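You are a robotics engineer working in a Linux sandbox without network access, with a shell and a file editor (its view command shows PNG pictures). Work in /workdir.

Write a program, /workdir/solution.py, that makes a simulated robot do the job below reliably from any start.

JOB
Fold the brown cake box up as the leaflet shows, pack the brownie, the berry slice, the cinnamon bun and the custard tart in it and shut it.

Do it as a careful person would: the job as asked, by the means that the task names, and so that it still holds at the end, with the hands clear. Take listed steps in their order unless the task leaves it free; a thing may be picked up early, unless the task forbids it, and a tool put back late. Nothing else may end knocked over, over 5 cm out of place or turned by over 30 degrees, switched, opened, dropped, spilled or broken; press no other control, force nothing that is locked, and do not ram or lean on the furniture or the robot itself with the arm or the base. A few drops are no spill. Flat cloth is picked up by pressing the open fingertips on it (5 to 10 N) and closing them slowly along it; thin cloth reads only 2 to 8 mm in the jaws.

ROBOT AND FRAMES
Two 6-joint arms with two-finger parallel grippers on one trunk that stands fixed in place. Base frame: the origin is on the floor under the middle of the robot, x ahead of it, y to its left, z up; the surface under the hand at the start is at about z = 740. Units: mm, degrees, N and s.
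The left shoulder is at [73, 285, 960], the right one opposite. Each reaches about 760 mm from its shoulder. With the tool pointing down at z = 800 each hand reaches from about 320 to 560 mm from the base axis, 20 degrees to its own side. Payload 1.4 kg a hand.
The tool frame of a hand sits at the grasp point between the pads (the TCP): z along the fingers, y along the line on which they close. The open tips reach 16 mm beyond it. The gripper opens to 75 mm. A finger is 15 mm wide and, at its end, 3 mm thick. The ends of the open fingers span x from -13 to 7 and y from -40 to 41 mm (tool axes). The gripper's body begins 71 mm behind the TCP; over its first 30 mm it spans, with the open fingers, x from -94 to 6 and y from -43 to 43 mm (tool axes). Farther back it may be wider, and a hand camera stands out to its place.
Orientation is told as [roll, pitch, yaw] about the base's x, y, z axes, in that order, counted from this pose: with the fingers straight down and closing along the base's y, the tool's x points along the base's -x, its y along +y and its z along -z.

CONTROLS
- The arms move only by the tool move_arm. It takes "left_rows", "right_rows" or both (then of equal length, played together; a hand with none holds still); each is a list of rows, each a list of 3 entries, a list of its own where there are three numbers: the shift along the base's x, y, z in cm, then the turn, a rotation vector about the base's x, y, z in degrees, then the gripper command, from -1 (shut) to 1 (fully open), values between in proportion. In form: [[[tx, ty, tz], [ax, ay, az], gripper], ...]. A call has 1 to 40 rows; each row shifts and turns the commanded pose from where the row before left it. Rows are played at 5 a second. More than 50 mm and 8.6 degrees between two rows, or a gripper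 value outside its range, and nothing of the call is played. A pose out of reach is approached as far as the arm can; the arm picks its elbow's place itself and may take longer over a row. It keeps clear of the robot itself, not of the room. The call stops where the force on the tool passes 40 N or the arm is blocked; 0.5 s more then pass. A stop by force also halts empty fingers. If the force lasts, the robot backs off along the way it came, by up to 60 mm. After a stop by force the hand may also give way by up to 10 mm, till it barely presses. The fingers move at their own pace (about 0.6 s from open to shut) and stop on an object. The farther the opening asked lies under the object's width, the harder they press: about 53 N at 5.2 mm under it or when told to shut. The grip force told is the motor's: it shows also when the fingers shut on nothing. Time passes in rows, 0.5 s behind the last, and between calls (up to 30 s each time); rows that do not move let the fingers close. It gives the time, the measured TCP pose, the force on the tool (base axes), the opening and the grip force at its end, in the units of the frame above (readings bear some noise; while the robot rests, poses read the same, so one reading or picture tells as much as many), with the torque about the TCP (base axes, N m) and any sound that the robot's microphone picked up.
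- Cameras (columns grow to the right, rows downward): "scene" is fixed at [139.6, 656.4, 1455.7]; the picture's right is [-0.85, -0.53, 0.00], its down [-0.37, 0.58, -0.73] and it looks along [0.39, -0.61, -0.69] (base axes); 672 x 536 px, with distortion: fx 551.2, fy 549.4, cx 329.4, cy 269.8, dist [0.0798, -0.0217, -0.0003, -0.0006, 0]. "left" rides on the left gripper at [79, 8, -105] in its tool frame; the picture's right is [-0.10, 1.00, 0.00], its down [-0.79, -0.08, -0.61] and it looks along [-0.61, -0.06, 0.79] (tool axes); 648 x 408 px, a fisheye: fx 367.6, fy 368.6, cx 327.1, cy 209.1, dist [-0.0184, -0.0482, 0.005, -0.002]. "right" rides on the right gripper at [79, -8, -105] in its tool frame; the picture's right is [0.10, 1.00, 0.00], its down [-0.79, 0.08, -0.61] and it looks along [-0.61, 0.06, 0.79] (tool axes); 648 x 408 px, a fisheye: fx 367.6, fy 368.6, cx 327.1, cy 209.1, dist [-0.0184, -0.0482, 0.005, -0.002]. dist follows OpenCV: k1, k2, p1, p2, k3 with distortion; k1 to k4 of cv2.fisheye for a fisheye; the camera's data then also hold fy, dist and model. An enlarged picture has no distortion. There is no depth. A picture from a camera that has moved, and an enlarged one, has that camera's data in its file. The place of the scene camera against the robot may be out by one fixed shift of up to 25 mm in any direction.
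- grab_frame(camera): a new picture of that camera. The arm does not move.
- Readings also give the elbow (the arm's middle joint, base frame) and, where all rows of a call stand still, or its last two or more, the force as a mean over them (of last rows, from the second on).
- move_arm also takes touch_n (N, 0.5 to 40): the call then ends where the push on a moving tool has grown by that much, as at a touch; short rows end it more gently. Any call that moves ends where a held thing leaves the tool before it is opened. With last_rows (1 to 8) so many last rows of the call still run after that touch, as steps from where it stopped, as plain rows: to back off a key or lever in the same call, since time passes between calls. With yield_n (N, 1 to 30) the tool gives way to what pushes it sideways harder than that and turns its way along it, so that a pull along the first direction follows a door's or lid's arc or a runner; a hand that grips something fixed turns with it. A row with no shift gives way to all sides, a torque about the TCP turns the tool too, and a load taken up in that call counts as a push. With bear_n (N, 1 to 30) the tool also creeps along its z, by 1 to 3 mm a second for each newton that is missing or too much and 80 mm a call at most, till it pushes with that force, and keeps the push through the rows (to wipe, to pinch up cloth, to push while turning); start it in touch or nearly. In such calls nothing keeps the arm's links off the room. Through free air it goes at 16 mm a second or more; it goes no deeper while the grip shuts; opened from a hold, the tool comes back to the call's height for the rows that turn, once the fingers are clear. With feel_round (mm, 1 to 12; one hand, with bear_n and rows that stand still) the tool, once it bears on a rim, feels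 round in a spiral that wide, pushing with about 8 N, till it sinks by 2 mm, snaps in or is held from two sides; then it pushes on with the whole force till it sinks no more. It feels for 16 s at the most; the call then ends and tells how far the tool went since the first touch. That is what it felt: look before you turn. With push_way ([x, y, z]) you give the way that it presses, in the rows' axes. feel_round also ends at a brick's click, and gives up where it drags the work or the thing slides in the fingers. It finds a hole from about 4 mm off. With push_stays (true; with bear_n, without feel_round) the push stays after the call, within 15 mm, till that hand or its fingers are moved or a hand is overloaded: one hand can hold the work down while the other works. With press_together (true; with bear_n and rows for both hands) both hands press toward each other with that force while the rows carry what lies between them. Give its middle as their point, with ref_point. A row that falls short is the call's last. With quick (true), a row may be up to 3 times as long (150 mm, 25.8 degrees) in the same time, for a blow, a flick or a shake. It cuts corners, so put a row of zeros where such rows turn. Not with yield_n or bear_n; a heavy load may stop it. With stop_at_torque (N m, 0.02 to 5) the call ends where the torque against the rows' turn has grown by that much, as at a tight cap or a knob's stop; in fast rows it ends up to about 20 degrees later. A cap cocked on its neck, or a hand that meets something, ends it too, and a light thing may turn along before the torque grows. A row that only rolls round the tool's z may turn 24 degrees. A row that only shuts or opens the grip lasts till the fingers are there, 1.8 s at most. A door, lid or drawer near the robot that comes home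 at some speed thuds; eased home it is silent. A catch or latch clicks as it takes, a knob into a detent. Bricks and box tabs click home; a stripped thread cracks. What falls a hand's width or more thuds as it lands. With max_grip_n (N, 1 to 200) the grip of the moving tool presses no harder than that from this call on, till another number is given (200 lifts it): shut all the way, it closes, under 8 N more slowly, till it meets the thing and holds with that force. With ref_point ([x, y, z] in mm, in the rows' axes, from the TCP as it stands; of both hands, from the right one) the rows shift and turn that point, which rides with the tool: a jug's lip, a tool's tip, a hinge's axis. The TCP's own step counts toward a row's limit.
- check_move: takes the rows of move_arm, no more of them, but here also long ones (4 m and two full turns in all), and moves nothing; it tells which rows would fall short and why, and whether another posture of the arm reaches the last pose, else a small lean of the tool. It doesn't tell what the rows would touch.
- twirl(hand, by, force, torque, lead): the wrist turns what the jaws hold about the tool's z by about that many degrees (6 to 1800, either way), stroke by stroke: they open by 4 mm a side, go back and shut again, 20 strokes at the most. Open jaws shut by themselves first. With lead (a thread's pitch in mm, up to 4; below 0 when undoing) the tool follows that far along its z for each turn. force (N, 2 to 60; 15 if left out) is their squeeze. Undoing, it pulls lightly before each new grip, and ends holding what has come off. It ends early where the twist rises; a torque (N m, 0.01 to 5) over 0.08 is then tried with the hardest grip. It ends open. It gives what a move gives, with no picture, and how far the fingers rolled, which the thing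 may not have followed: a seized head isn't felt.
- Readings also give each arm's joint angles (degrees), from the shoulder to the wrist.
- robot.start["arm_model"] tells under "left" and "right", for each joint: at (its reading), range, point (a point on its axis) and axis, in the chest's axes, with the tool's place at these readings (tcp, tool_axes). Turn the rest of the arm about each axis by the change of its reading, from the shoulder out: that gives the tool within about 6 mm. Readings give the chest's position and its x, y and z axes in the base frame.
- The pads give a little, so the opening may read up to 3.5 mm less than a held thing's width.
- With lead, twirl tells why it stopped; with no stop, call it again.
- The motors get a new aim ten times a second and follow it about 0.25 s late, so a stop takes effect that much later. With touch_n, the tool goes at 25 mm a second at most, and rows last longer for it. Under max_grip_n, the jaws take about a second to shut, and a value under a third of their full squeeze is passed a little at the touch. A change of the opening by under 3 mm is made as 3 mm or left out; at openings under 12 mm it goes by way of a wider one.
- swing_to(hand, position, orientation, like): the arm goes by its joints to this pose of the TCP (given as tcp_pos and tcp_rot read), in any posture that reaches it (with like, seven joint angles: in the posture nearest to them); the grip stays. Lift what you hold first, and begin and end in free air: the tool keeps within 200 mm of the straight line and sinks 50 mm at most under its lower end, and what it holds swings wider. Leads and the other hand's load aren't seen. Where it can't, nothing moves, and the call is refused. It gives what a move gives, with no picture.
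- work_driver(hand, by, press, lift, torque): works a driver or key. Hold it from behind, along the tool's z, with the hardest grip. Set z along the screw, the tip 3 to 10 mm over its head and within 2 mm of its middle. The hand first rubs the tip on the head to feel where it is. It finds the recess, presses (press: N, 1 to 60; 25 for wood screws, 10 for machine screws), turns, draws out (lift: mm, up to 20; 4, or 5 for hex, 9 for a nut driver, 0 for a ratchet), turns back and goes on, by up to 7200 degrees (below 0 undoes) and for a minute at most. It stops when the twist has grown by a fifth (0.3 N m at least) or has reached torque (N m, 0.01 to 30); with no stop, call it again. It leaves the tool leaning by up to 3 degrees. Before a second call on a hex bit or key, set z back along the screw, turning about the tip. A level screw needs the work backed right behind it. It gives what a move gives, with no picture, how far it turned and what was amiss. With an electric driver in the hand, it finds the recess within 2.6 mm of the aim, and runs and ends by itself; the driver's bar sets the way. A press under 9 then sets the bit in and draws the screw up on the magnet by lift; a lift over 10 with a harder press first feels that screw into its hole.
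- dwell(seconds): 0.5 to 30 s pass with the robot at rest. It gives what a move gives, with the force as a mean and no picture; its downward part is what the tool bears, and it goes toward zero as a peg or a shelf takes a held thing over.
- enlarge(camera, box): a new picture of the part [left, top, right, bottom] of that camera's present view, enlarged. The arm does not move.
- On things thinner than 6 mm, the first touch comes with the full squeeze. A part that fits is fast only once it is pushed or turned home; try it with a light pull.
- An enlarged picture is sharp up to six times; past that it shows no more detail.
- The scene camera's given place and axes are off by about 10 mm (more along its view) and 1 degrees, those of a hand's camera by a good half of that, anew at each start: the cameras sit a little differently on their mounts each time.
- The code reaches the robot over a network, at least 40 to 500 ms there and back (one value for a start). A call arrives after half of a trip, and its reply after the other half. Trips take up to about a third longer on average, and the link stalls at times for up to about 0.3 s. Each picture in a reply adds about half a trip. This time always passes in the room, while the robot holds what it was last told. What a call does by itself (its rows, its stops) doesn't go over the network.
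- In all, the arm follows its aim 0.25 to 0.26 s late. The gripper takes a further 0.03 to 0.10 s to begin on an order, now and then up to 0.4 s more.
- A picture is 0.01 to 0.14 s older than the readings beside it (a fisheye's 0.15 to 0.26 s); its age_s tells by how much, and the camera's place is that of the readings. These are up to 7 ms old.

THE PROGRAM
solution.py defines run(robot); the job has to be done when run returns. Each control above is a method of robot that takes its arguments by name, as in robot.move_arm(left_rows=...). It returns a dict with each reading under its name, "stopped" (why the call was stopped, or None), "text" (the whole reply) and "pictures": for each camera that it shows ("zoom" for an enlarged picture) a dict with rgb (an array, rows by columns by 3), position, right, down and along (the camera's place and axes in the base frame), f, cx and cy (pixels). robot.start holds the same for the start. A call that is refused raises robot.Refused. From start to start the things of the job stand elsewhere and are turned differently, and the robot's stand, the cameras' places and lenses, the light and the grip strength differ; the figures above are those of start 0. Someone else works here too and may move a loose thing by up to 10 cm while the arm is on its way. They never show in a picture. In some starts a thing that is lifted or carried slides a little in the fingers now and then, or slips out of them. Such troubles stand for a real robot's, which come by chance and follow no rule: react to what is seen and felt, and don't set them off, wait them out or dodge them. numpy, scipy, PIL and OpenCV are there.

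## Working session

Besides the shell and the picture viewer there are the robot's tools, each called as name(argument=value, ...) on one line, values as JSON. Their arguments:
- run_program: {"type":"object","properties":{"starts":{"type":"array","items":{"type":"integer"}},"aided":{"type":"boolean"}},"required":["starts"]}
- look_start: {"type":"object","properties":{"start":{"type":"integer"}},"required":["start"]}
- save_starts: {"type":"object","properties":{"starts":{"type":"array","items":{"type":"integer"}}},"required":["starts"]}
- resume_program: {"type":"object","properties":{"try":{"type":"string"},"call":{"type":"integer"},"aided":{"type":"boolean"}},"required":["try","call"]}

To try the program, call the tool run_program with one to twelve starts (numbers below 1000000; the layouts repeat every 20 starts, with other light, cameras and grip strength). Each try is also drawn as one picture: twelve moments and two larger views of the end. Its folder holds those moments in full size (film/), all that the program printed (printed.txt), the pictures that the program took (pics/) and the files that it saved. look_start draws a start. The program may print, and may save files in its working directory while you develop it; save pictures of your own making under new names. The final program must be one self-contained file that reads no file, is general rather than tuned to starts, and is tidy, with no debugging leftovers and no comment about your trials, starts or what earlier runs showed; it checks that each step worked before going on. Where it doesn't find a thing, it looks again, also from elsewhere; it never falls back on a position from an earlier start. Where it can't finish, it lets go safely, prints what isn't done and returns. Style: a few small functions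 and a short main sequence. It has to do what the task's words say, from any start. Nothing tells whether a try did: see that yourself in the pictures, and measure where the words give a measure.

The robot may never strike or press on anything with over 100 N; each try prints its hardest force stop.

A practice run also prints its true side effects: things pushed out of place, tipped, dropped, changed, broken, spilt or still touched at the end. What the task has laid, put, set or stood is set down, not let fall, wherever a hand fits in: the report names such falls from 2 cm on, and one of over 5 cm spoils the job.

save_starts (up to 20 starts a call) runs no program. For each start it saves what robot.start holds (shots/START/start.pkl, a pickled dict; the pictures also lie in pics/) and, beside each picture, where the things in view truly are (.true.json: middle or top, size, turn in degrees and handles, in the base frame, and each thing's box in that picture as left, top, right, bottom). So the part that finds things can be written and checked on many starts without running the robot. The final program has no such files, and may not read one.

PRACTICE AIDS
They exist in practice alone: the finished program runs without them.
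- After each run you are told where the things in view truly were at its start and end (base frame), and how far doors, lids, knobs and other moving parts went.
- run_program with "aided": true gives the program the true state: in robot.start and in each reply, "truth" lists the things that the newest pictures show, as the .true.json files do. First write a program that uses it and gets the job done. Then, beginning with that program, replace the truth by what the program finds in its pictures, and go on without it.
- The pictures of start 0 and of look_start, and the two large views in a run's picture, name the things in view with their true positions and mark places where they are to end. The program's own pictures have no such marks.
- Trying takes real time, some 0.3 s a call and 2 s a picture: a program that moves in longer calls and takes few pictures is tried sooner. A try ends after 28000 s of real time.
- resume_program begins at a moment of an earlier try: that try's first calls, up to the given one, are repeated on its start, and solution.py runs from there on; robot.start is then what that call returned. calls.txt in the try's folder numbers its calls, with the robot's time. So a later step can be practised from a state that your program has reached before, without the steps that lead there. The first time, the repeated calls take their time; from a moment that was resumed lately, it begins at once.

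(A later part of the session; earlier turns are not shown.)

```bash
cd /workdir; cat d3/blank.py d3/eye.py d3/belief.py
```

```text
# ---------------------------------------------------------------- the box
# The box's frame lies on the table under the middle of its floor: x toward the right side, y toward the lid.

CARD = 3.0


def blank_panels():
    """name: (parent, a point of the crease, the crease's axis, outline) on the flat blank."""
    def both(*half):
        return list(half) + [(-u, v) for u, v in half[::-1]]

    panels = {'floor': (None, None, None, both((86.5, -91.5), (86.5, 91.5))),
              'front': ('floor', (0, -91.5), -X, both((87.9, -142.5), (87.9, -91.5))),
              'rim': ('front', (0, -142.5), -X, both((83.7, -149.5), (83.7, -142.5))),
              'inner': ('rim', (0, -149.5), -X, both((80.9, -198.3), (83.5, -149.5))),
              'back': ('floor', (0, 91.5), X, both((86.6, 91.5), (86.6, 142.8))),
              'lid': ('back', (0, 142.8), X, both((82.8, 142.8), (82.8, 315.8))),
              'tuck': ('lid', (0, 315.8), X, both((77.3, 315.8), (65.9, 358.5)))}
    ear = [(90, 88.3), (135.8, 88.3), (135.8, 127.3), (125.4, 147), (90, 147)]
    wing = [(82.3, 148.9), (91.7, 151), (100.7, 156.6), (108.6, 166.7), (125.5, 196.6), (125.5, 292.4), (82.3, 309.1)]
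    for s in (-1, 1):
        def mirror(outline, t=1):
            return [(s * u, t * v) for u, v in outline][::s * t]

        side = mirror([(86.5, -88.3), (137.7, -88.3), (137.7, 88.3), (86.5, 88.3)])
        panels['side', s] = ('floor', (s * 86.5, 0), -s * Y, side)
        panels['ear', s, -1] = (('side', s), (0, -88.3), -X, mirror(ear, -1))
        panels['ear', s, 1] = (('side', s), (0, 88.3), X, mirror(ear))
        panels['wing', s] = ('lid', (s * 82.3, 0), -s * Y, mirror(wing))
        panels['tab', s] = ('inner', (0, -198.3), -X, mirror([(32.1, -201.3), (63.3, -201.3), (64.8, -198.3), (30.2, -198.3)]))
    return panels


PANELS = blank_panels()


def folded(angles):
    """For each panel the motion that takes it from the flat blank to its place at these crease angles."""
    places = {}
    for name, (parent, at, axis, _) in PANELS.items():
        places[name] = places[parent] @ hinge([*at, CARD / 2], axis, angles.get(name, 0)) if parent else np.eye(4)
    return places


def panel_shape(outline):
    """A panel's bounding planes, and points and directions along its edges."""
    o = np.array(outline + outline[:1], float)
    out = np.array([unit([b[1] - a[1], a[0] - b[0], 0]) for a, b in zip(o, o[1:])])
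    planes = np.vstack([np.c_[out, -(out[:, :2] * o[:-1]).sum(1)], [[0, 0, 1, -CARD]], [[0, 0, -1, 0]] * (9 - len(o))])
    edges = [along(np.c_[o, np.full(len(o), z)], 7) for z in (0, CARD)]
    return planes, np.vstack([e[0] for e in edges]), np.vstack([e[1] for e in edges])


SHAPES = {name: panel_shape(panel[3]) for name, panel in PANELS.items()}
EDGE_OWNER = np.concatenate([[i] * len(shape[1]) for i, shape in enumerate(SHAPES.values())])
EDGE_POINTS, EDGE_WAYS = (np.vstack([shape[k] for shape in SHAPES.values()]) for k in (1, 2))


def cast(places, directions):
    """Distance to the first card that each ray from the origin meets, and a number for the face met."""
    planes = np.array([SHAPES[name][0] @ inv(T) for name, T in places.items()], np.float32)
    slope = np.einsum('nk,pfk->npf', directions.astype(np.float32), planes[..., :3])
    t = -planes[..., 3] / np.where(np.abs(slope) < 1e-9, 1e-9, slope)
    entries = np.where(slope < 0, t, -np.inf)
    near = entries.max(2)
    near[(near > np.where(slope < 0, np.inf, t).min(2)) | (near < 0)] = np.inf
    n, first = np.arange(len(near)), near.argmin(1)
    return near[n, first], np.round(planes[first, entries[n, first].argmax(1), :3] @ [5, 11, 17])


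def edge_points(places, which=slice(None)):
    T = np.array(list(places.values()))[EDGE_OWNER[which]]
    return np.einsum('nij,nj->ni', T[:, :3, :3], EDGE_POINTS[which]) + T[:, :3, 3], np.einsum('nij,nj->ni', T[:, :3, :3], EDGE_WAYS[which])


def family(name):
    """A panel and all that hang on it."""
    return [name] + [n for child, panel in PANELS.items() if panel[0] == name for n in family(child)]


def owned_by(names):
    return np.isin(EDGE_OWNER, [list(PANELS).index(name) for name in names])


def visible_edges(pic, places):
    """The edge points that show in a picture: index, pixel, normal, and whether they lie on the box's outline."""
    P, ways = edge_points(places)
    uv, n = image_normals(pic, P, ways)
    rows, cols = pic['rgb'].shape[:2]
    i = np.flatnonzero((uv > 3).all(1) & (uv < [cols - 4, rows - 4]).all(1) & (P[:, 2] > 0.35 * np.linalg.norm(P, axis=1)))
    i = i[pic['clear'][uv[i, 1].astype(int), uv[i, 0].astype(int)]]
    far = np.linalg.norm(P[i], axis=1)
    i = i[cast(places, P[i] / far[:, None])[0] > far - 0.7]
    if not len(i):
        return i, uv[i], n[i], i > 0
    da, db = (cast(places, rays(pic, uv[i] + s * n[i]))[0] for s in (0.7, -0.7))
    wide = [np.isinf(cast(places, rays(pic, uv[i] + s * n[i]))[0]) for s in (4, -4)]
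    outline = (np.isinf(da) & wide[0] & np.isfinite(db)) | (np.isinf(db) & wide[1] & np.isfinite(da))
    n[i[np.isinf(db)]] *= -1
    inside = np.isfinite(da + db) & ~wide[0] & ~wide[1] & (np.abs(np.minimum(da, 1e6) - np.minimum(db, 1e6)) > 8)
    keep = outline | inside
    return i[keep], uv[i[keep]], n[i[keep]], outline[keep]


# ---------------------------------------------------------------- seeing

FINGER = [np.array([[6, 22.3, -46], [6.3, 17.8, -36], [5.3, 7.75, -9], [6.4, 2.8, 14]]), np.array([[6.5, 2, 15.3], [6.5, 0.8, 15.3]]),
          np.array([[4.5, 0, 16], [-5, 0, 16], [-18, 0.1, 2], [-37.3, 1.3, -20]])]


def prepare(pic):
    """Adds a picture's brightness and its brownness."""
    rgb = cv2.GaussianBlur(pic['rgb'].astype(np.float32), (0, 0), 0.8)
    pic['grey'], pic['brown'] = rgb.mean(2), rgb[..., 0] - rgb[..., 2]
    pic['clear'] = np.ones(rgb.shape[:2], bool)
    return pic


def finger_outline(width):
    parts = [along(line, step) for line, step in zip(FINGER, (3, 0.3, 2.5))]
    P, ways = np.vstack([p[0] for p in parts]) + [0, width / 2, 0], np.vstack([p[1] for p in parts])
    return np.vstack([P, P * [1, -1, 1]]), np.vstack([-ways, ways * [1, -1, 1]])


def solve(residuals, x, information, rounds=2, soft=1.0):
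    """Robust Gauss-Newton steps on residuals(x), with x expected near zero; gives x and its information."""
    for _ in range(rounds):
        r = residuals(x)
        J = np.column_stack([(residuals(x + d) - r) * 100 for d in np.eye(len(x)) / 100])
        step = np.zeros(len(x))
        for _ in range(6):
            w = 1 / (1 + ((r + J @ step) / soft)**2)
            H = J.T * w @ J * GRAIN / soft**2 + information
            step = -np.linalg.solve(H, J.T @ (w * r) * GRAIN / soft**2 + information @ x)
        x = x + step
    return x, H


GRAIN = 0.3


def camera_in_hand(pic, mount, width):
    """Where the camera truly sits in the tool's frame, from the fingers' outline; and the share of it that was found."""
    P, ways = finger_outline(width)

    def seen(x):
        T = inv(mount @ twist(x))
        return image_normals(pic, apply(T, P), ways @ T[:3, :3].T)

    n = seen(np.zeros(6))[1]
    shifts = np.stack(np.meshgrid(*[np.arange(-21, 22, 1.5)] * 3), -1).reshape(-1, 3)
    uv, light = project(pic, apply(inv(mount), P[::2]) - shifts[:, None]), np.log(cv2.GaussianBlur(pic['grey'], (0, 0), 1.5) + 10)
    contrast = np.clip(sample(light, uv + 3 * n[::2]) - sample(light, uv - 3 * n[::2]), -0.5, 0.5).sum(1)
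    x = np.r_[shifts[contrast.argmax()], 0, 0, 0]
    for reach in (6, 4, 3):
        (uv, n), s = seen(x), np.arange(-reach - 1, reach + 2.0)
        profile = sample(pic['grey'], uv[:, None] + s[:, None] * n[:, None])
        offset, height = best_step(profile[:, 2:] - profile[:, :-2], s[1:-1])
        goal, good = uv + offset[:, None] * n, height > 8
        x, _ = solve(lambda x: ((seen(x)[0] - goal) * n).sum(1)[good], x, np.diag(1 / np.array([8, 8, 8, 0.4, 0.4, 0.4])**2), soft=reach / 10)
    return mount @ twist(x), np.mean(good & (np.abs(((seen(x)[0] - goal) * n).sum(1)) < 0.7))


def hide_gripper(pic, mount, width):
    """Marks the part of a hand camera's picture that its own gripper covers."""
    covered = np.zeros(pic['grey'].shape, np.uint8)
    finger = np.vstack([FINGER[0], FINGER[2], [[-80, 0, -68], [7, 0, -72], [7, 25, -72], [7, 25, -58]]]) + [0, width / 2, 0]
    palm = np.array([[x, y, z] for x, z in ((9, -66), (9, -100), (-90, -70)) for y in np.linspace(-45, 45, 7)])
    for part in (finger, finger * [1, -1, 1], palm):
        cv2.fillConvexPoly(covered, cv2.convexHull(project(pic, apply(inv(mount), part)).astype(np.int32)), 1)
    pic['clear'] = cv2.dilate(covered, np.ones((7, 7), np.uint8)) == 0


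def find_edges(pic, places, reach, skip):
    """Looks across each of the box's expected edges for the real one: index, pixel found, normal; and those sought."""
    i, uv, n, outline = visible_edges(pic, places)
    use = (outline | (reach <= 12)) & ~owned_by(skip)[i]
    i, uv, n, outline = i[use], uv[use], n[use], outline[use]
    if not len(i):
        return i, uv, n, i
    s = np.arange(-reach - 3, reach + 4.0)
    at = uv[:, None] + s[:, None] * n[:, None]
    grey, brown = (sum(sample(pic[k], at + d * n[:, None, ::-1] * [1, -1]) for d in (-1.5, 0, 1.5)) / 3 for k in ('grey', 'brown'))
    tint, before, after = brown / (grey + 10), slice(0, -6), slice(6, None)
    drop = (brown[:, 2:-4] - brown[:, 4:-2]) * (tint[:, before] > 0.25) * (tint[:, after] < 0.25) * (grey[:, after] > 0.5 * grey[:, before])
    change = np.abs(grey[:, 2:-4] - grey[:, 4:-2]) * (tint[:, before] > 0.25) * (tint[:, after] > 0.25)
    offset, height = best_step(np.where(outline[:, None], drop, change), s[3:-3])
    goal = uv + offset[:, None] * n
    good = (height > 5) & (sample(pic['clear'].astype(np.float32), goal)[:] > 0.9)
    return i[good], goal[good], n[good], i


# ---------------------------------------------------------------- what is known

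CREASES = [name for name in PANELS if name != 'floor' and name[0] != 'tab']
SLACK = np.array([1.3, 1.3, 1.3, 0.3, 0.3, 0.3])
TABLE = 740.0


class Belief:
    """One Gaussian over the errors of the arms and the scene camera, the box's place and its crease angles."""

    def __init__(self):
        spreads = {'box': [150, 150, 4, 0.2, 0.2, 30], 'scene': [15, 15, 15, 1, 1, 1], **{name: [0.05] for name in CREASES}}
        for hand in SIDE:
            spreads[hand], spreads[hand, 'slack'] = [1, 1, 1, 2, 2, 2, 5, 5, 3], SLACK
        ends = np.cumsum([len(s) for s in spreads.values()])
        self.at = {name: np.arange(end - len(s), end) for (name, s), end in zip(spreads.items(), ends)}
        self.mean, self.cov = np.zeros(ends[-1]), np.diag(np.concatenate(list(spreads.values()))**2)
        self.mean[self.at['box'][:3]] = 380, 120, TABLE

    def box(self, m=None):
        return twist((self.mean if m is None else m)[self.at['box']])

    def angles(self, m=None):
        return {name: (self.mean if m is None else m)[self.at[name][0]] for name in CREASES}

    def spread(self, name):
        return np.sqrt(np.diag(self.cov)[self.at[name]])

    def error(self, hand, q):
        """The matrix that gives, from the mean, how far the tool truly lies from its reading at these joint angles."""
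        T, points, axes = chain(hand, q)
        A = np.zeros((6, len(self.mean)))
        shift = np.vstack([np.radians(np.cross(axes, T[:3, 3] - points)), np.eye(3)])
        A[:, self.at[hand]] = np.hstack([shift @ T[:3, :3], np.vstack([axes, np.zeros((3, 3))]) @ T[:3, :3]]).T
        A[:, self.at[hand, 'slack']] = np.eye(6)
        return A

    def loosen(self, name, spread, keep=1.0):
        i = self.at[name]
        self.mean[i] *= keep
        self.cov[i] *= keep
        self.cov[:, i] *= keep
        self.cov[i, i] += np.square(spread)

    def expect(self, crease, angle, spread):
        self.loosen(crease, spread, keep=0)
        self.mean[self.at[crease]] = angle

    def places(self, m, camera):
        T = inv(camera(m)) @ self.box(m)
        return {name: T @ place for name, place in folded(self.angles(m)).items()}

    def fit(self, pic, camera, start, reaches, skip=()):
        """Fits the box's edges to a picture; camera(mean) is its pose. Gives mean, covariance, and the edges matched and sought."""
        x, H = start - self.mean, inv(self.cov)
        for reach in reaches:
            i, goal, n, sought = find_edges(pic, self.places(self.mean + x, camera), reach, skip)

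            def residuals(x):
                return ((project(pic, edge_points(self.places(self.mean + x, camera), i)[0]) - goal) * n).sum(1)

            if len(i) < 10:
                return self.mean, self.cov, i[:0], sought
            x, H = solve(residuals, x, inv(self.cov), rounds=1, soft=max(reach / 5, 0.7))
        return self.mean + x, inv(H), i[np.abs(residuals(x)) < 1.2], sought

    def search(self, pic, camera, span):
        """The mean with the box shifted and turned to where its outline best parts brown from not brown."""
        places, view = self.places(self.mean, camera), inv(camera(self.mean))
        P, ways = edge_points(places, slice(None, None, 9))
        P = np.vstack([P + s * unit(np.cross(ways, P)) for s in (-11, 11)])
        card = np.isfinite(cast(places, unit(P))[0])
        P, weight = apply(inv(places['floor']), P), np.where(card, 1 / card.sum(), -0.7 / (~card).sum())
        tint = pic['brown'] / (pic['grey'] + 10)
        score = np.where(pic['clear'], np.where((tint > 0.25) & (tint < 0.9), 1, -1), 0).astype(np.float32)
        score = np.pad(cv2.GaussianBlur(score, (0, 0), 3), 1)
        shifts = np.stack(np.meshgrid(*[np.arange(-span, span + 1, 10.0)] * 2, [0]), -1).reshape(-1, 3)
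        best = (-np.inf, None)
        for turn in range(-48, 49, 4):
            m = self.mean.copy()
            m[self.at['box'][5]] += turn
            fits = sample(score, project(pic, apply(view, apply(self.box(m), P) + shifts[:, None])) + 1) @ weight
            m[self.at['box'][:3]] += shifts[fits.argmax()]
            best = max(best, (fits.max(), m), key=lambda b: b[0])
        return best[1]

    def scan(self, pic, camera, mean, ranges):
        """The mean with, of these angles for some creases, those that best explain what is brown and how it is shaded."""
        means = np.tile(mean, (np.prod([len(r) for r in ranges.values()]), 1))
        means[:, [self.at[crease][0] for crease in ranges]] = list(product(*ranges.values()))
        options, moving = [self.places(m, camera) for m in means], owned_by([n for crease in ranges for n in family(crease)])
        uv = np.vstack([project(pic, edge_points(places, moving)[0][::3]) for places in options])
        swept = cv2.fillConvexPoly(np.zeros(pic['grey'].shape, np.uint8), cv2.convexHull(uv.astype(np.int32)), 1)
        rows, cols = np.nonzero(cv2.dilate(swept, np.ones((9, 9), np.uint8)) & pic['clear'])
        if len(rows) < 200:
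            return mean
        rows, cols = np.random.default_rng(0).permutation(np.c_[rows, cols])[:2500].T
        sight, light = rays(pic, np.c_[cols, rows]), np.log(pic['grey'][rows, cols] + 10)
        brown, costs = pic['brown'][rows, cols] > 0.25 * (pic['grey'][rows, cols] + 10), []
        for places in options:
            far, face = cast(places, sight)
            card = np.isfinite(far)
            shades = [light[card & brown & (face == f)] for f in np.unique(face[card & brown])]
            costs.append((card != brown).sum() + sum(np.minimum(np.abs(s - np.median(s)), 0.4).sum() * 2 for s in shades))
        return means[np.argmin(costs)]
```

```bash
cd /workdir; cat d3/rig.py d3/core.py
```

```text
# ---------------------------------------------------------------- the robot

TIP = np.array([0, 0, 16.0])


class Trouble(Exception):
    """A step did not work."""


class Rig:
    """The robot, moved by where its hands truly are."""

    def __init__(self, robot):
        self.robot, self.last, self.belief = robot, robot.start, Belief()
        self.command = {hand: self.reading(hand) for hand in SIDE}
        self.opening = {hand: 75.0 for hand in SIDE}
        self.told = {hand: inv(self.reading(hand)) @ camera_pose(robot.start['pictures'][hand]) for hand in SIDE}
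        self.mount, self.looked_from = {}, dict(self.command)
        self.furniture, self.table_edge, self.busy = [], 0, set()

    def reading(self, hand):
        return pose(self.last[hand + '_tcp_pos'], Rotation.from_euler('xyz', self.last[hand + '_tcp_rot'], degrees=True).as_matrix() @ DOWN)

    def joints(self, hand):
        return np.delete(np.array(self.last[hand + '_joint angles'], float), 2)

    def width(self, hand):
        return min(75.0, self.last[hand + '_width'])

    def tool(self, hand):
        """Where the tool truly is."""
        return self.reading(hand) @ twist(self.belief.error(hand, self.joints(hand)) @ self.belief.mean)

    def joints_for(self, hand, T):
        q = ik(hand, T)
        for _ in range(2):
            if np.isnan(q[0]):
                raise Trouble(f'the {hand} hand cannot reach {T[:3, 3].round()}')
            q = ik(hand, T @ inv(twist(self.belief.error(hand, q) @ self.belief.mean)))
        if np.isnan(q[0]):
            raise Trouble(f'the {hand} hand cannot reach {T[:3, 3].round()}')
        return q

    def aim(self, hand, T, force=None, at=TIP):
        """The pose to command so that the soft arm comes to T, pushing with that force at that point of the tool."""
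        q = self.joints_for(hand, T)
        return fk(hand, q if force is None else q + torques(hand, q, force, at) / STIFFNESS)

    def steps(self, hand, way, step, turn):
        """Divides a list of (commanded pose, opening) into rows' worth."""
        steps, last = [], self.command[hand]
        for T, opening in way:
            shift, spin = T[:3, 3] - last[:3, 3], untwist(T @ inv(last))[3:]
            n = int(max(np.linalg.norm(shift) / step, np.linalg.norm(spin) / turn)) + 1
            steps += [(pose(last[:3, 3] + shift * i / n, twist(np.r_[0, 0, 0, spin * i / n])[:3, :3] @ last[:3, :3]), opening) for i in range(1, n + 1)]
            last = T
        return steps

    def row(self, hand, T, opening):
        shift, spin = T[:3, 3] - self.command[hand][:3, 3], untwist(T @ inv(self.command[hand]))[3:]
        self.command[hand], self.opening[hand] = T, opening
        return [(shift / 10).tolist(), spin.tolist(), float(np.clip(opening / 37.5 - 1, -1, 1))]

    def play(self, ways, step=40, turn=8, wait=0, **options):
        """Moves one hand or both along their ways; false if that was stopped."""
        while ways:
            steps = {hand: self.steps(hand, way, step, turn) for hand, way in ways.items()}
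            count = max(map(len, steps.values())) + wait
            steps = {hand: s + s[-1:] * (count - len(s)) for hand, s in steps.items()}
            self.last = self.robot.move_arm(**{hand + '_rows': [self.row(hand, *s) for s in steps[hand][:40]] for hand in steps}, **options)
            note(self, ways)
            played, stopped = 40, self.last['stopped']
            if stopped:
                self.command.update({hand: self.reading(hand) for hand in ways})
                if 'left the tool' not in str(stopped):
                    return False
                played = int(re.search(r'stopped in row (\d+)', self.last['text'])[1]) - 1
            ways, wait = {hand: s[played:] for hand, s in steps.items() if s[played:]}, 0
        return True

    def go(self, hand, T, opening=None, force=None, at=TIP, **options):
        return self.play({hand: [(self.aim(hand, T, force, at), self.opening[hand] if opening is None else opening)]}, **options)

    def grip(self, hand, opening, **options):
        return self.play({hand: [(self.command[hand], opening)]}, **options)

    def settle(self, hand, T, within=0.8):
        """Takes up what the joints' friction leaves of a move through free air."""
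        for _ in range(4):
            if np.linalg.norm(apply(self.tool(hand), TIP) - apply(T, TIP)) < within:
                break
            q = ik(hand, self.command[hand]) + self.joints_for(hand, T) - ik(hand, self.reading(hand))
            if np.isnan(q[0]) or not self.play({hand: [(fk(hand, q), self.opening[hand])]}):
                break

    def push(self, hand):
        return -np.array(self.last[hand + '_ft_force'])

    def picture(self, name):
        """A new picture, and the function that gives its camera's true pose from the belief's mean."""
        self.last = {**self.last, **self.robot.grab_frame(camera=name)}
        pic = prepare(self.last['pictures'][name])
        if name == 'scene':
            return pic, lambda m: camera_pose(pic) @ twist(m[self.belief.at['scene']])
        if name not in self.mount:
            self.mount[name], share = camera_in_hand(pic, self.told[name], self.width(name))
        hide_gripper(pic, self.mount[name], self.width(name))
        read, error = camera_pose(pic) @ inv(self.told[name]), self.belief.error(name, self.joints(name))
        moved = untwist(inv(self.looked_from[name]) @ read)
        keep = 0.9 * np.exp(-np.linalg.norm(moved / [150, 150, 150, 40, 40, 40]))
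        self.belief.loosen((name, 'slack'), SLACK * np.sqrt(1 - keep**2), keep)
        self.looked_from[name] = read
        return pic, lambda m: read @ twist(error @ m) @ self.mount[name]

    def look(self, name, shifted=2.0, skip=(), scan={}, spans=(0, 130)):
        """Brings the belief up to date with a picture of the box, which may have shifted and have some creases at new angles.
        True if the box was found and those creases' panels were seen."""
        pic, camera = self.picture(name)
        self.belief.loosen('box', np.array([1, 1, 0, 0, 0, 0.4]) * shifted)
        unsure = [n for crease in scan for n in family(crease)]
        for span in spans:
            belief = deepcopy(self.belief)
            belief.loosen('box', np.array([1, 1, 0, 0, 0, 0.2]) * span)
            start = belief.search(pic, camera, span) if span else belief.mean
            mean, cov, matched, sought = belief.fit(pic, camera, start, (40, 25, 12, 6, 3) if span or shifted > 4 else (20, 12, 6, 3), [*skip, *unsure])
            if scan:
                start = belief.scan(pic, camera, mean, scan)
                for crease in scan:
                    belief.expect(crease, start[belief.at[crease][0]], 8)
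                mean, cov, matched, sought = belief.fit(pic, camera, start, (20, 10, 6, 3) if len(scan) > 1 else (10, 6, 3), skip)
            noted(self, name, pic, camera, mean, len(matched), len(sought))  # DEBUG
            if len(matched) > max(25, 0.5 * len(sought)):
                belief.mean, belief.cov = mean, cov
                self.belief.__dict__.update(belief.__dict__)
                shows = owned_by(unsure)
                return not scan or shows[matched].sum() > max(5, 0.4 * shows[sought].sum())
        return False


# ---------------------------------------------------------------- planning
# A track is a list of parts, a part a list of (pose, opening); the first part brings the hand to the card.
# A step offers its tracks as tracks(box, angles), each under a key.

PARK = {hand: ik(hand, pose([250, 560 * s, 960], rot(Z, 50 * s) @ DOWN)) for hand, s in SIDE.items()}


def tool_pose(tips, way, camera):
    """The tool with the middle of its fingertips at a point, pointing this way, its camera toward that side."""
    z = unit(way)
    x = unit(camera - np.dot(camera, z) * z)
    return pose(np.asarray(tips, float) - 16 * z, np.column_stack([x, np.cross(z, x), z]))


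def back(T, by):
    return T @ pose(-by * Z)


def above(T, by):
    return pose(by * Z) @ T


def cards(box, angles, but=()):
    """The panels that stand off the table, as solids."""
    return [SHAPES[name][0] @ inv(box @ T) for name, T in folded(angles).items() if name not in but and apply(T, SHAPES[name][1])[:, 2].max() > 9]


def swept(hand, part):
    return np.vstack([balls(hand, ik(hand, T), width) for T, width in part])


def other_arm(rig, hand):
    """Balls on the other arm, where it holds something or else where it is parked."""
    hand = OTHER[hand]
    return balls(hand, rig.joints(hand) if hand in rig.busy else PARK[hand], rig.width(hand))


def spare(rig, b, card, arm):
    """The room round an arm's balls, in mm; a mm from the card counts as 3."""
    palm = b[:-11][b[:-11, 3] > 12]
    return min(clearance(b[:-3], BODY + rig.furniture), 3 * clearance(b, card), gap(b, arm) - 35, gap(palm, b[-3:]), (palm[:, 2] - palm[:, 3]).min() - TABLE + 10)


def room(rig, hand, part, card, arm):
    """The least room along a part of a track; a degree left to a joint counts as 3 mm."""
    part = part[:-1:max(1, len(part) // 4)] + part[-1:]
    joints = [ik(hand, T) for T, _ in part]
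    least = min(min(3 * margin(q), 2 * (q[2] - 30)) for q in joints)
    return least - 99 if least < 0 else min(least, *(spare(rig, balls(hand, q, width), card, arm) for q, (_, width) in zip(joints, part)))


def roomiest(rig, hand, tracks, moving, box=None, angles=None, arm=None, enough=30):
    """(room, key, track) for the first track with enough room, or else for that with the most."""
    box, angles = rig.belief.box() if box is None else box, angles or rig.belief.angles()
    whole, still, arm = cards(box, angles), cards(box, angles, moving), other_arm(rig, hand) if arm is None else arm
    best = (-np.inf, None, None)
    for key, track in tracks(box, angles):
        least = np.inf
        for i, part in enumerate(track):
            if least > best[0]:
                least = min(least, room(rig, hand, part, still if i else whole, arm))
        best = max(best, (least, key, track), key=lambda b: b[0])
        if least > enough:
            break
    return best


def standing_room(rig, box, angles):
    """The room that the box would have on the table at this place."""
    P = apply(box, edge_points(folded(angles), slice(None, None, 3))[0])
    walls = apply(box, [[-87, -45, 0], [-87, 45, 0], [0, 91, 0]])[:, 0].min() - rig.table_edge
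    return min(clearance(np.c_[P, np.zeros(len(P))], BODY + rig.furniture), walls + 25)


def best_place(rig, usual, work, angles=None, enough=25):
    """A place for the box near the usual (x, y, yaw), with room for it and, by work(box), for the hands."""
    offsets = np.stack(np.meshgrid(*[np.arange(-3, 4)] * 3), -1).reshape(-1, 3)
    best = (-np.inf, None)
    for offset in offsets[np.argsort((offsets**2).sum(1), kind='stable')]:
        x, y, yaw = usual + offset * [20, 25, 8]
        box = pose([x, y, rig.belief.box()[2, 3]], rot(Z, yaw))
        least = standing_room(rig, box, angles or rig.belief.angles())
        if least > best[0]:
            best = max(best, (min(least, work(box)), box), key=lambda b: b[0])
        if best[0] > enough - 1.5 * (offset**2).sum():
            break
    print('  place room %.0f' % best[0], untwist(best[1])[[0, 1, 5]])  # DEBUG
    return best[1]


# ---------------------------------------------------------------- moving

def follow(rig, hand, part, force=None, **options):
    if not rig.play({hand: [(rig.aim(hand, T, force), width) for T, width in part]}, **options):
        raise Trouble(f'the {hand} hand ran into something')


def joint_path(corners):
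    """Joint angles a row apart, from the first of these to the last."""
    return [q for a, b in zip(corners, corners[1:]) if np.abs(b - a).max() > 0.01
            for q in np.linspace(a, b, int(np.abs((b - a) / [4.5, 4.5, 5, 7, 7, 7]).max()) + 2)[1:]]


def travel(rig, hand, goal, width):
    """Swings the arm to these joint angles, raised as far as it takes to clear what is in the way."""
    start, card, arm = rig.joints(hand), cards(rig.belief.box(), rig.belief.angles()), balls(OTHER[hand], rig.joints(OTHER[hand]), 75)

    def raised(first, second, bend):
        up = np.array([0, -1, bend, 1 - bend, 0, 0])
        return joint_path([start, *np.clip([start + first * up, goal + second * up], LOW + 3, HIGH - 3), goal])

    def cost(path):
        return sum(max(0, 70 - spare(rig, balls(hand, q, 75), card, arm))**2 for q in path) + 300 * len(path)

    if np.abs(goal - start).max() > 1:
        path = min((raised(a, b, bend) for a in (0, 12, 28) for b in (0, 12, 28) for bend in (0, 0.6)), key=cost)
        if not rig.play({hand: [(fk(hand, q), width) for q in path]}, step=48, turn=8.4, max_grip_n=200):
            raise Trouble(f'the {hand} arm ran into something')
        rig.command[hand] = rig.reading(hand)


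def park(rig, hand):
    if hand not in rig.busy and np.abs(rig.joints(hand) - PARK[hand]).max() > 6:
        travel(rig, hand, PARK[hand], 75)


def approach(rig, hand, tracks, moving=(), arm=None, **look):
    """Chooses a track, goes to its start and looks there, anew if the box has been moved. Gives the key and the track."""
    park(rig, OTHER[hand])
    for _ in range(4):
        least, key, track = roomiest(rig, hand, tracks, moving, arm=arm)
        print('  plan', hand, getattr(tracks, 'func', tracks).__name__, 'room %.0f' % least, key)  # DEBUG
        if least < -10:
            raise Trouble(f'the {hand} hand has no room to work')
        before = rig.belief.box()
        travel(rig, hand, rig.joints_for(hand, track[0][0][0]), track[0][0][1])
        rig.look(hand, **look)
        if np.linalg.norm(untwist(inv(before) @ rig.belief.box()) * [1, 1, 1, 0, 0, 2]) < 25:
            return key, dict(tracks(rig.belief.box(), rig.belief.angles()))[key]
    raise Trouble('the box does not stay in its place')


def press(rig, hand, T, force, at=TIP):
    """Builds up a downward push of that force at that point of the tool, with the tool over the pose T."""
    for _ in range(8):
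        pressed = -rig.push(hand)[2]
        if pressed > force - 4:
            break
        rig.go(hand, above(T, (rig.tool(hand) - T)[2, 3]), force=-min(force, pressed + 10) * Z, at=at, step=8)


def between(A, B, count):
    """Poses from A to B, both lying flat."""
    turn = untwist(B @ inv(A))[5]
    return [pose(A[:3, 3] + f * (B - A)[:3, 3], rot(Z, f * turn) @ A[:3, :3]) for f in np.linspace(0, 1, count)]


class Stance:
    """A hand's way of working at a crease. In the crease's frame x points outward, away from the floor of the box.
    The fingers close along x, the camera lies toward c * y, and the hand leans toward the camera.
    Pad 1 is the outer one, pad -1 the inner one, 0 their middle."""

    def __init__(self, rig, hand, box, crease, offset, c, lean):
        _, at, axis, _ = PANELS[crease]
        self.rig, self.hand, self.c, self.lean = rig, hand, c, lean
        self.frame = box @ pose(np.array([*at, 0]) + offset * np.abs(axis), np.column_stack([np.cross(Z, axis), -axis, Z]))

    def corner(self, pad, width):
        return np.array([np.interp(self.lean, [-5, 5], [-5, 6.5]), self.c * pad * width / 2, 16])

    def pose(self, x, z, width=0, tilt=0, pad=-1):
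        """The tool's pose with that pad's tip at (x, z), the hand tilted inward."""
        R = rot(Y, -tilt) @ rot(X, -self.c * self.lean) @ np.column_stack([self.c * Y, self.c * X, -Z])
        return self.frame @ pose([x, 0, z] - R @ self.corner(pad, width), R)

    def part(self, keys):
        return [(self.pose(*key), key[2]) for key in keys]

    def stop(self, x, z, width=0, tilt=0, pad=-1, force=(0, 0), opening=None):
        aim = self.rig.aim(self.hand, self.pose(x, z, width, tilt, pad), self.frame[:3, [0, 2]] @ force, self.corner(pad, width))
        return aim, width if opening is None else opening

    def go(self, *stops, **options):
        return self.rig.play({self.hand: stops}, **options)

    def width(self):
        return self.rig.width(self.hand)

    def tip(self, pad=-1, more=0):
        return apply(inv(self.frame) @ self.rig.tool(self.hand), self.corner(pad, self.width() + more))[[0, 2]]

    def push(self):
        return self.rig.push(self.hand) @ self.frame[:3, [0, 2]]


def stances(rig, hand, crease, offsets, leans, parts):
    """The tracks that these parts, lists of (x, z, width, tilt), give in each stance."""
    def tracks(box, angles):
        for key in ((offset, c, lean) for lean in leans for offset in offsets for c in (-1, 1)):
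            yield key, [Stance(rig, hand, box, crease, *key).part(keys) for keys in parts]
    return tracks
```

```bash
cd /workdir; cat d3/carry.py d3/flaps.py d3/lid.py d3/shut.py d3/e1.py
```

```text
# ---------------------------------------------------------------- shifting the box

def tipped(box, grasp, crease, most):
    """The part in which a hand tips the box over a crease, that crease just off the table."""
    _, at, axis, _ = PANELS[crease]
    return [(above(box, min(3, a / 5)) @ hinge([*at, 0], -axis, a) @ grasp, 0) for a in np.linspace(0, most, 13 if most else 1)]


def carry_tracks(goal, crease, most, box, angles):
    t = np.sign(PANELS[crease][1][1]) if most else 0
    for lean in (-20 * t, -30 * t, -10 * t, 0) if most else (0, 20, -20):
        for s in (s for s in (-1, 1) if angles['side', s] > 50):
            for v in (35 * t, 0) if most else (25, -25):
                for c in (-1, 1):
                    grasp = folded({('side', s): 88})['side', s] @ tool_pose([s * 110, v, 1.5], rot(Z, s * lean) @ (-s * X), c * Y)
                    way = [(B @ grasp, 0) for B in between(box, goal, 8)]
                    yield (lean, s, v, c), ([(above(box @ grasp, 70), 60), (box @ grasp, 60)], way, tipped(goal, grasp, crease, most), [(goal @ grasp, 40), (above(goal @ grasp, 70), 40)])


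def carry(rig, goal, crease='back', most=0):
    """The left hand slides the box to a place by a side wall, and there tips it over a crease."""
    belief = rig.belief
    come, *_, go = approach(rig, 'left', partial(carry_tracks, goal, crease, most), PANELS, shifted=10)[1]
    follow(rig, 'left', come, step=20)
    rig.grip('left', 0, max_grip_n=200, wait=4); tell(rig, 'left', 'pinch')
    grasp = inv(belief.box()) @ rig.tool('left')
    follow(rig, 'left', [(B @ grasp, 0) for B in between(belief.box(), goal, 8)], -1.5 * Z, step=15, turn=3, wait=1)
    if most:
        arc = tipped(goal, grasp, crease, most)
        for part in (arc[:7], arc[7:], arc[::-1]):
            follow(rig, 'left', part, step=15, turn=6); tell(rig, 'left', 'tip')
        belief.expect(crease, 0.6 * most - 10, 6)
    rig.grip('left', 40, wait=2)
    follow(rig, 'left', go, step=20)
    belief.mean[belief.at['box']] = untwist(goal)
    rig.look('left', shifted=8)
    print('carried', bstr(rig.belief), tstr())


# ---------------------------------------------------------------- ears and wings

def flap_pose(name, r, z, lean, c):
    """The tool's pose on the flat blank, pointing along a flap's crease, r out from it and z inward of the card."""
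    _, at, axis, _ = PANELS[name]
    way, station = (-name[1] * X, 120) if name[0] == 'ear' else (-Y, 282)
    out = np.cross(Z, axis)
    return tool_pose([*at, CARD / 2] - station * way + r * out + z * Z, rot(np.cross(way, out), lean) @ way, c * out)


def roll_tracks(name, most, box, angles):
    """Pinches a flap, turns it about its crease and back to where it will rest, and lets go."""
    carrier, radius, now = (('side', name[1]), 40, angles[name]) if name[0] == 'ear' else ('back', 32, angles[name] + 12)
    for raised in (0, 20, -15) if carrier == 'back' else (0, -8):
        for lean in (0, -20, 15, -35):
            for c in (-1, 1):
                def at(a, f=1):
                    return box @ folded({**angles, carrier: angles[carrier] + raised * f, name: a})[name] @ flap_pose(name, radius, 0, lean, c)

                rest = 0.6 * most - 6
                yield (raised, lean, c), ([(back(at(now, 0), 50), 56), (at(now, 0), 56)],
                                          [(at(a, min(1, i / 6)), 0) for i, a in enumerate(np.linspace(now, most, 13))],
                                          [(at(a, f), 0) for a, f in zip(np.linspace(most, rest, 7), np.linspace(1, 0, 7))],
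                                          [(at(rest, 0), 28), (back(at(rest, 0), 50), 28)])


def fork_tracks(name, box, angles):
    """Straddles the panel that bears a flap, and sweeps the flap down on it, with some mm more for the arms' give."""
    parent, give = box @ folded(angles)[PANELS[name][0]], 20 if name[0] == 'wing' else 6
    for lean in (0, -25, 25):
        for c in (-1, 1):
            def at(r, z, out=0):
                return back(parent @ flap_pose(name, r + 12 + 6 * c, z / 2 - 5, lean, c), out), z + 10

            sweep = [at(34 * np.cos(a) - give * f, 34 * np.sin(a)) for a, f in zip(np.radians([70, 90, 115, 140]), (0.3, 0.65, 0.85, 1))]
            yield (lean, c), ([at(0, 40, 75), at(38, 34, 45), at(38, 30)], sweep, [at(-40, 44), at(0, 48), at(25, 48), at(25, 48, 45), at(0, 40, 75)])


def pinch(rig, hand, force=200):
    rig.grip(hand, 0, max_grip_n=force, wait=3 if force > 100 else 8); tell(rig, hand, 'pinch')
    return rig.width(hand) > 1.2


def near(rig, crease, by):
    return rig.belief.angles()[crease] + np.linspace(-by, by, 7)


def lid_scan(rig, name):
    """What a look has to find anew, while this flap is worked on."""
    if name not in family('lid'):
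        rig.belief.loosen(PANELS[name][0], 2)
        return {}
    for crease in ('back', 'tuck'):
        rig.belief.loosen(crease, 4)
    return {'lid': near(rig, 'lid', 9)}


def reach_flap(rig, name, tracks):
    moving = family('back' if name in family('back') else PANELS[name][0])
    come, *rest = approach(rig, 'left', tracks, moving, shifted=3, scan=lid_scan(rig, name))[1]
    print('  look', bstr(rig.belief))
    follow(rig, 'left', come, step=20)
    return rest


def roll_flap(rig, name, tracks, force=0):
    turn, unturn, go = reach_flap(rig, name, tracks)
    if pinch(rig, 'left'):
        follow(rig, 'left', turn, -force * Z, step=12, turn=6); tell(rig, 'left', 'most')
        follow(rig, 'left', unturn, step=12)
    else:
        go = [(turn[0][0], 56), (back(turn[0][0], 50), 56)]
    rig.grip('left', go[0][1], wait=2)
    follow(rig, 'left', go, step=20)
    print('  rolled', rig.look('left', shifted=4, scan={**lid_scan(rig, name), name: range(0, 110, 7)}), bstr(rig.belief), tstr())


def squeeze_flap(rig, name):
    sweep, go = reach_flap(rig, name, partial(fork_tracks, name))
    follow(rig, 'left', sweep, step=8); tell(rig, 'left', 'fork')
    pinch(rig, 'left', 30)
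    rig.grip('left', 50, max_grip_n=200, wait=2)
    follow(rig, 'left', go, step=15)
    print('  squeezed', rig.look('left', shifted=4, scan={**lid_scan(rig, name), name: range(50, 115, 6)}), bstr(rig.belief), tstr())


def front_tracks(goal, box, angles):
    for lean in (30, 40):
        for u in (0, -30):
            for c in (-1, 1):
                grasp = tool_pose([u, -88, 22], rot(Y, -lean) @ -Z, c * X)
                yield (lean, u, c), ([(back(box @ grasp, 75), 45), (box @ grasp, 45)], [(B @ grasp, 0) for B in between(box, goal, 10)])


def bear_down(rig, T):
    """The hand that holds the front wall presses the middle of the floor on the table."""
    at = apply(inv(T) @ rig.belief.box(), [0, -15, 0])
    rig.go('right', above(T, (rig.tool('right') - T)[2, 3]), force=-10 * Z, at=at, step=8)
    press(rig, 'right', T, 17, at); tell(rig, 'right', 'hold')


def hold_front(rig, goal):
    belief = rig.belief
    if 'right' not in rig.busy:
        key, (come, _) = approach(rig, 'right', partial(front_tracks, goal), PANELS, shifted=3)
        follow(rig, 'right', come, step=20)
        pinch(rig, 'right')
        rig.busy.add('right')
        rig.grasp = inv(belief.box()) @ rig.tool('right')
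    park(rig, 'left')
    follow(rig, 'right', [(B @ rig.grasp, 0) for B in between(belief.box(), goal, 8)], -2 * Z, step=15, turn=3)
    belief.mean[belief.at['box']] = untwist(goal)
    bear_down(rig, goal @ rig.grasp)
    rig.look('scene', shifted=8)


def behind(angle, r, tilt):
    """The key that has the fingertip on the outer face of a wall at that angle."""
    c, s = np.cos(np.radians(angle)), np.sin(np.radians(angle))
    return r * c + 4 * s, 1.5 + r * s - 4 * c, 0, tilt


LIFT_LID = [[(305, 80, 0, -35), (300, 9, 0, -35)], [(252, 9, 0, -35)],
            [(x, z, 0, -35) for x, z in ((236, 18), (222, 65), (191, 110), (150, 146), (108, 167), (65, 176), (15, 176), (-35, 165))], [(40, 175, 0, -35), (130, 170, 0, -35), (220, 130, 0, -40)]]
LIFT_BACK = [[(220, 90, 0, -45), (150, 30, 0, -50)], [(36, 24, 0, -50)],
             [behind(a, 38, tilt) for a, tilt in ((45, -50), (60, -45), (75, -38), (90, -32))] + [(-12, 38, 0, -30)], [(60, 50, 0, -35), (120, 110, 0, -35)]]


def lift(rig, parts, usual):
    belief = rig.belief
    tracks = stances(rig, 'left', 'back', (0, -30), (20, 35, 5, -10), parts)
    hold_front(rig, best_place(rig, usual, lambda box: roomiest(rig, 'left', tracks, family('back'), box, arm=balls('right', PARK['right'], 0))[0]))
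    come, under, sweep, leave = approach(rig, 'left', tracks, family('back'))[1]
    follow(rig, 'left', come, step=20)
    follow(rig, 'right', [(belief.box() @ hinge([0, -93, 0], X, a) @ rig.grasp, 0) for a in (0, 6, 12)], -4 * Z, turn=3); tell(rig, 'right', 'tilt')
    follow(rig, 'left', under, step=12); tell(rig, 'left', 'under')
    follow(rig, 'right', [(belief.box() @ rig.grasp, 0)], -8 * Z, turn=3)
    bear_down(rig, belief.box() @ rig.grasp)
    for k in (sweep[:2], sweep[2:4], sweep[4:]):
        follow(rig, 'left', k, step=12); tell(rig, 'left', 'sweep')
    follow(rig, 'left', leave, step=20)
    belief.loosen('tuck', 2)
    print(rig.look('scene', scan={'back': range(0, 61, 10), 'lid': range(0, 61, 10)}), rig.look('left', shifted=0), bstr(belief), tstr()); fine('back', 'lid', 'tuck')


def raise_lid(rig, usual):
    lift(rig, LIFT_LID, usual)
    lift(rig, LIFT_BACK, usual)


def tuck_tracks(box, angles):
    for low in (38, 28):
        for lean in (40, 20):
            for c in (-1, 1):
                def at(a, f):
                    lowered = {'back': angles['back'] * (1 - f) + 3 * f, 'lid': angles['lid'] * (1 - f) + low * f, 'tuck': a}
                    return box @ folded({**angles, **lowered})['tuck'] @ tool_pose([0, 329, 1.5], rot(Z, lean) @ -Y, c * X)

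                yield (low, lean, c), ([(back(at(15, 0), 70), 70), (at(15, 0), 70)], [(at(a, f), 0) for a, f in zip(np.linspace(15, 118, 10), np.linspace(0, 1, 10))],
                                       [(at(a, f), 0) for a, f in zip(np.linspace(118, 62, 7), np.linspace(1, 0.2, 7))], [(at(62, 0.2), 40), (back(at(62, 0.2), 70), 40)])


def fold_wing(rig, s, usual):
    name = ('wing', s)
    tracks = partial(roll_tracks, name, 115), partial(fork_tracks, name)
    hold_front(rig, best_place(rig, usual, lambda box: min(roomiest(rig, 'left', t, family('back'), box, arm=balls('right', PARK['right'], 0))[0] for t in tracks)))
    roll_flap(rig, name, tracks[0])
    squeeze_flap(rig, name)


def let_go(rig, hand, opening=45):
    rig.grip(hand, opening, max_grip_n=200, wait=2)
    follow(rig, hand, [(back(rig.tool(hand), 75), opening)], step=20)
    rig.busy.discard(hand)


SHUT_LEFT = [[(150, 70, 0, -55, 1), (100, 10, 0, -55, 1)], [(40, 8, 0, -55, 1), (3, 44, 0, -55, 1), (3, 44, 75, -55, 1), (-6, 42, 75, -26, 1)]]
SHUT_RIGHT = [[(45, 95, 0, -30), (25, 30, 0, -50)], [(3, 25, 0, -50), (45, 95, 0, -30), (-20, 72, 0, -20), (-30, 56, 0, -10)]]


def see(rig, h, what=''):
    rig.picture('scene'); take(rig.last); print(what, h.tip(1), 'w%.0f' % h.width(), h.push(), tstr())


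def lower_lid(rig, usual):
    belief = rig.belief
    left, right = stances(rig, 'left', 'back', (0,), (20, 35, 5, -10), SHUT_LEFT), stances(rig, 'right', 'front', (0,), (20, 35, 5), SHUT_RIGHT)
    hold_front(rig, best_place(rig, usual, lambda box: min(roomiest(rig, hand, t, family('back'), box, arm=balls(OTHER[hand], PARK[OTHER[hand]], 0))[0] for hand, t in (('left', left), ('right', right)))))
    let_go(rig, 'right')
    key, (come, _) = approach(rig, 'right', right, PANELS, scan={'back': range(0, 50, 8), 'lid': range(25, 70, 7)})
    follow(rig, 'right', come, step=20)
    rig.busy.add('right')
    r = Stance(rig, 'right', belief.box(), 'front', *key)
    key, (come, _) = approach(rig, 'left', left, family('back'))
    h = Stance(rig, 'left', belief.box(), 'back', *key)
    print(bstr(belief))
    follow(rig, 'left', come, step=20)
    r.go(r.stop(3, 25, 0, -50, force=(-2, 0)))
    a = belief.angles()['back']
    h.go(*[h.stop(*behind(b, r_, -55), 1, -f * np.array([np.sin(np.radians(b)), -np.cos(np.radians(b))])) for b, r_, f in ((a - 4, 65, 0), (a - 4, 46, 0), (40, 42, 2), (60, 42, 3))], step=8); see(rig, h)
    h.go(h.stop(14, 42, 0, -55, 1, (-4, 1)), h.stop(-2, 44, 0, -55, 1, (-6, 0)), step=6); see(rig, h)
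    h.go(*[h.stop(-2, 44, w, -55, 1, (-6, 0)) for w in (13, 20, 27)], step=8); see(rig, h)
    h.go(*[h.stop(-2, 44, w, -55, 1, (-6, 0)) for w in (35, 45, 55, 65, 75)], step=8); see(rig, h)
    h.go(h.stop(-2, 42, 75, -26, 1, (-6, 0)), step=8, turn=3); see(rig, h)
    h.go(h.stop(3, 42, 75, -26, 1), step=4)
    r.go(r.stop(30, 30, 0, -50), r.stop(60, 70, 0, -40), r.stop(45, 130, 0, -25), step=15); see(rig, h)
    belief.expect('back', 87, 3); belief.loosen('tuck', 3)
    print(rig.look('right', shifted=6, scan={'lid': range(55, 90, 4), 'tuck': range(35, 80, 8)}), bstr(belief), tstr())
    rig.keys = [(s.c, s.lean) for s in (r, h)]


def tuck_in(rig):
    belief = rig.belief
    r, h = Stance(rig, 'right', belief.box(), 'front', 0, *rig.keys[0]), Stance(rig, 'left', belief.box(), 'back', 0, *rig.keys[1])
    def on_tuck(lid, tuck, out=0):
        p = apply(folded({'back': 90, 'lid': lid, 'tuck': tuck})['tuck'], [0, 315.8 + 31, -3 - out])
        return -p[1] - 91.5, p[2]
    lid, tuck = belief.angles()['lid'], belief.angles()['tuck']
    r.go(r.stop(*on_tuck(lid, tuck, 25), 0, -25), r.stop(*on_tuck(lid, tuck, 3), 0, -25), step=10); see(rig, r)
    for a, f in ((72, 1), (85, 2), (98, 3), (106, 4)):
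        x, z = on_tuck(72, a)
        r.go(r.stop(x - 2 * f, z, 0, -25, force=(-f, 0)), step=5); see(rig, r)
    for dz in (7, 14):
        r.go(r.stop(x - 10, z - dz, 0, -25, force=(-4, 0)), step=3); see(rig, r)
        h.go(h.stop(3, 42, 75, -26 + dz / 3, 1)); see(rig, h)
    r.go(r.stop(10, z - 14, 0, -25), r.stop(10, 110, 0, -20), r.stop(-35, 110, 0, -10), step=8); see(rig, r)
    h.go(h.stop(3, 42, 75, -12, 1), turn=3); see(rig, h)
    for z, f in ((70, 0), (60, 2), (54, 6), (54, 10)):
        r.go(r.stop(-25, z, 0, -10, force=(0, -f)), step=5); see(rig, r)
    h.go(h.stop(25, 70, 75, -25, 1), h.stop(60, 120, 75, -25, 1), step=10)
    r.go(r.stop(-25, 65, 0, -10), r.stop(-10, 130, 0, -10), step=5); see(rig, r)
    rig.busy.clear(); park(rig, 'left'); park(rig, 'right'); rig.robot.dwell(seconds=10); see(rig, r); fine(*CREASES)


def trial(rig):
    if stage(rig, 'j'):
        fold_wing(rig, -1, (390, 170, -12))
    if stage(rig, 'k'):
        fold_wing(rig, 1, (390, 130, 30))
    if stage(rig, 'l'):
        hold_front(rig, best_place(rig, (400, 170, 0), lambda box: roomiest(rig, 'left', tuck_tracks, family('back'), box, arm=balls('right', PARK['right'], 0))[0]))
        roll_flap(rig, 'tuck', tuck_tracks)
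    if stage(rig, 'm'):
        lower_lid(rig, (390, 130, 5))
    if stage(rig, 'n'):
        tuck_in(rig)
    if stage(rig, 'o'): pass
```

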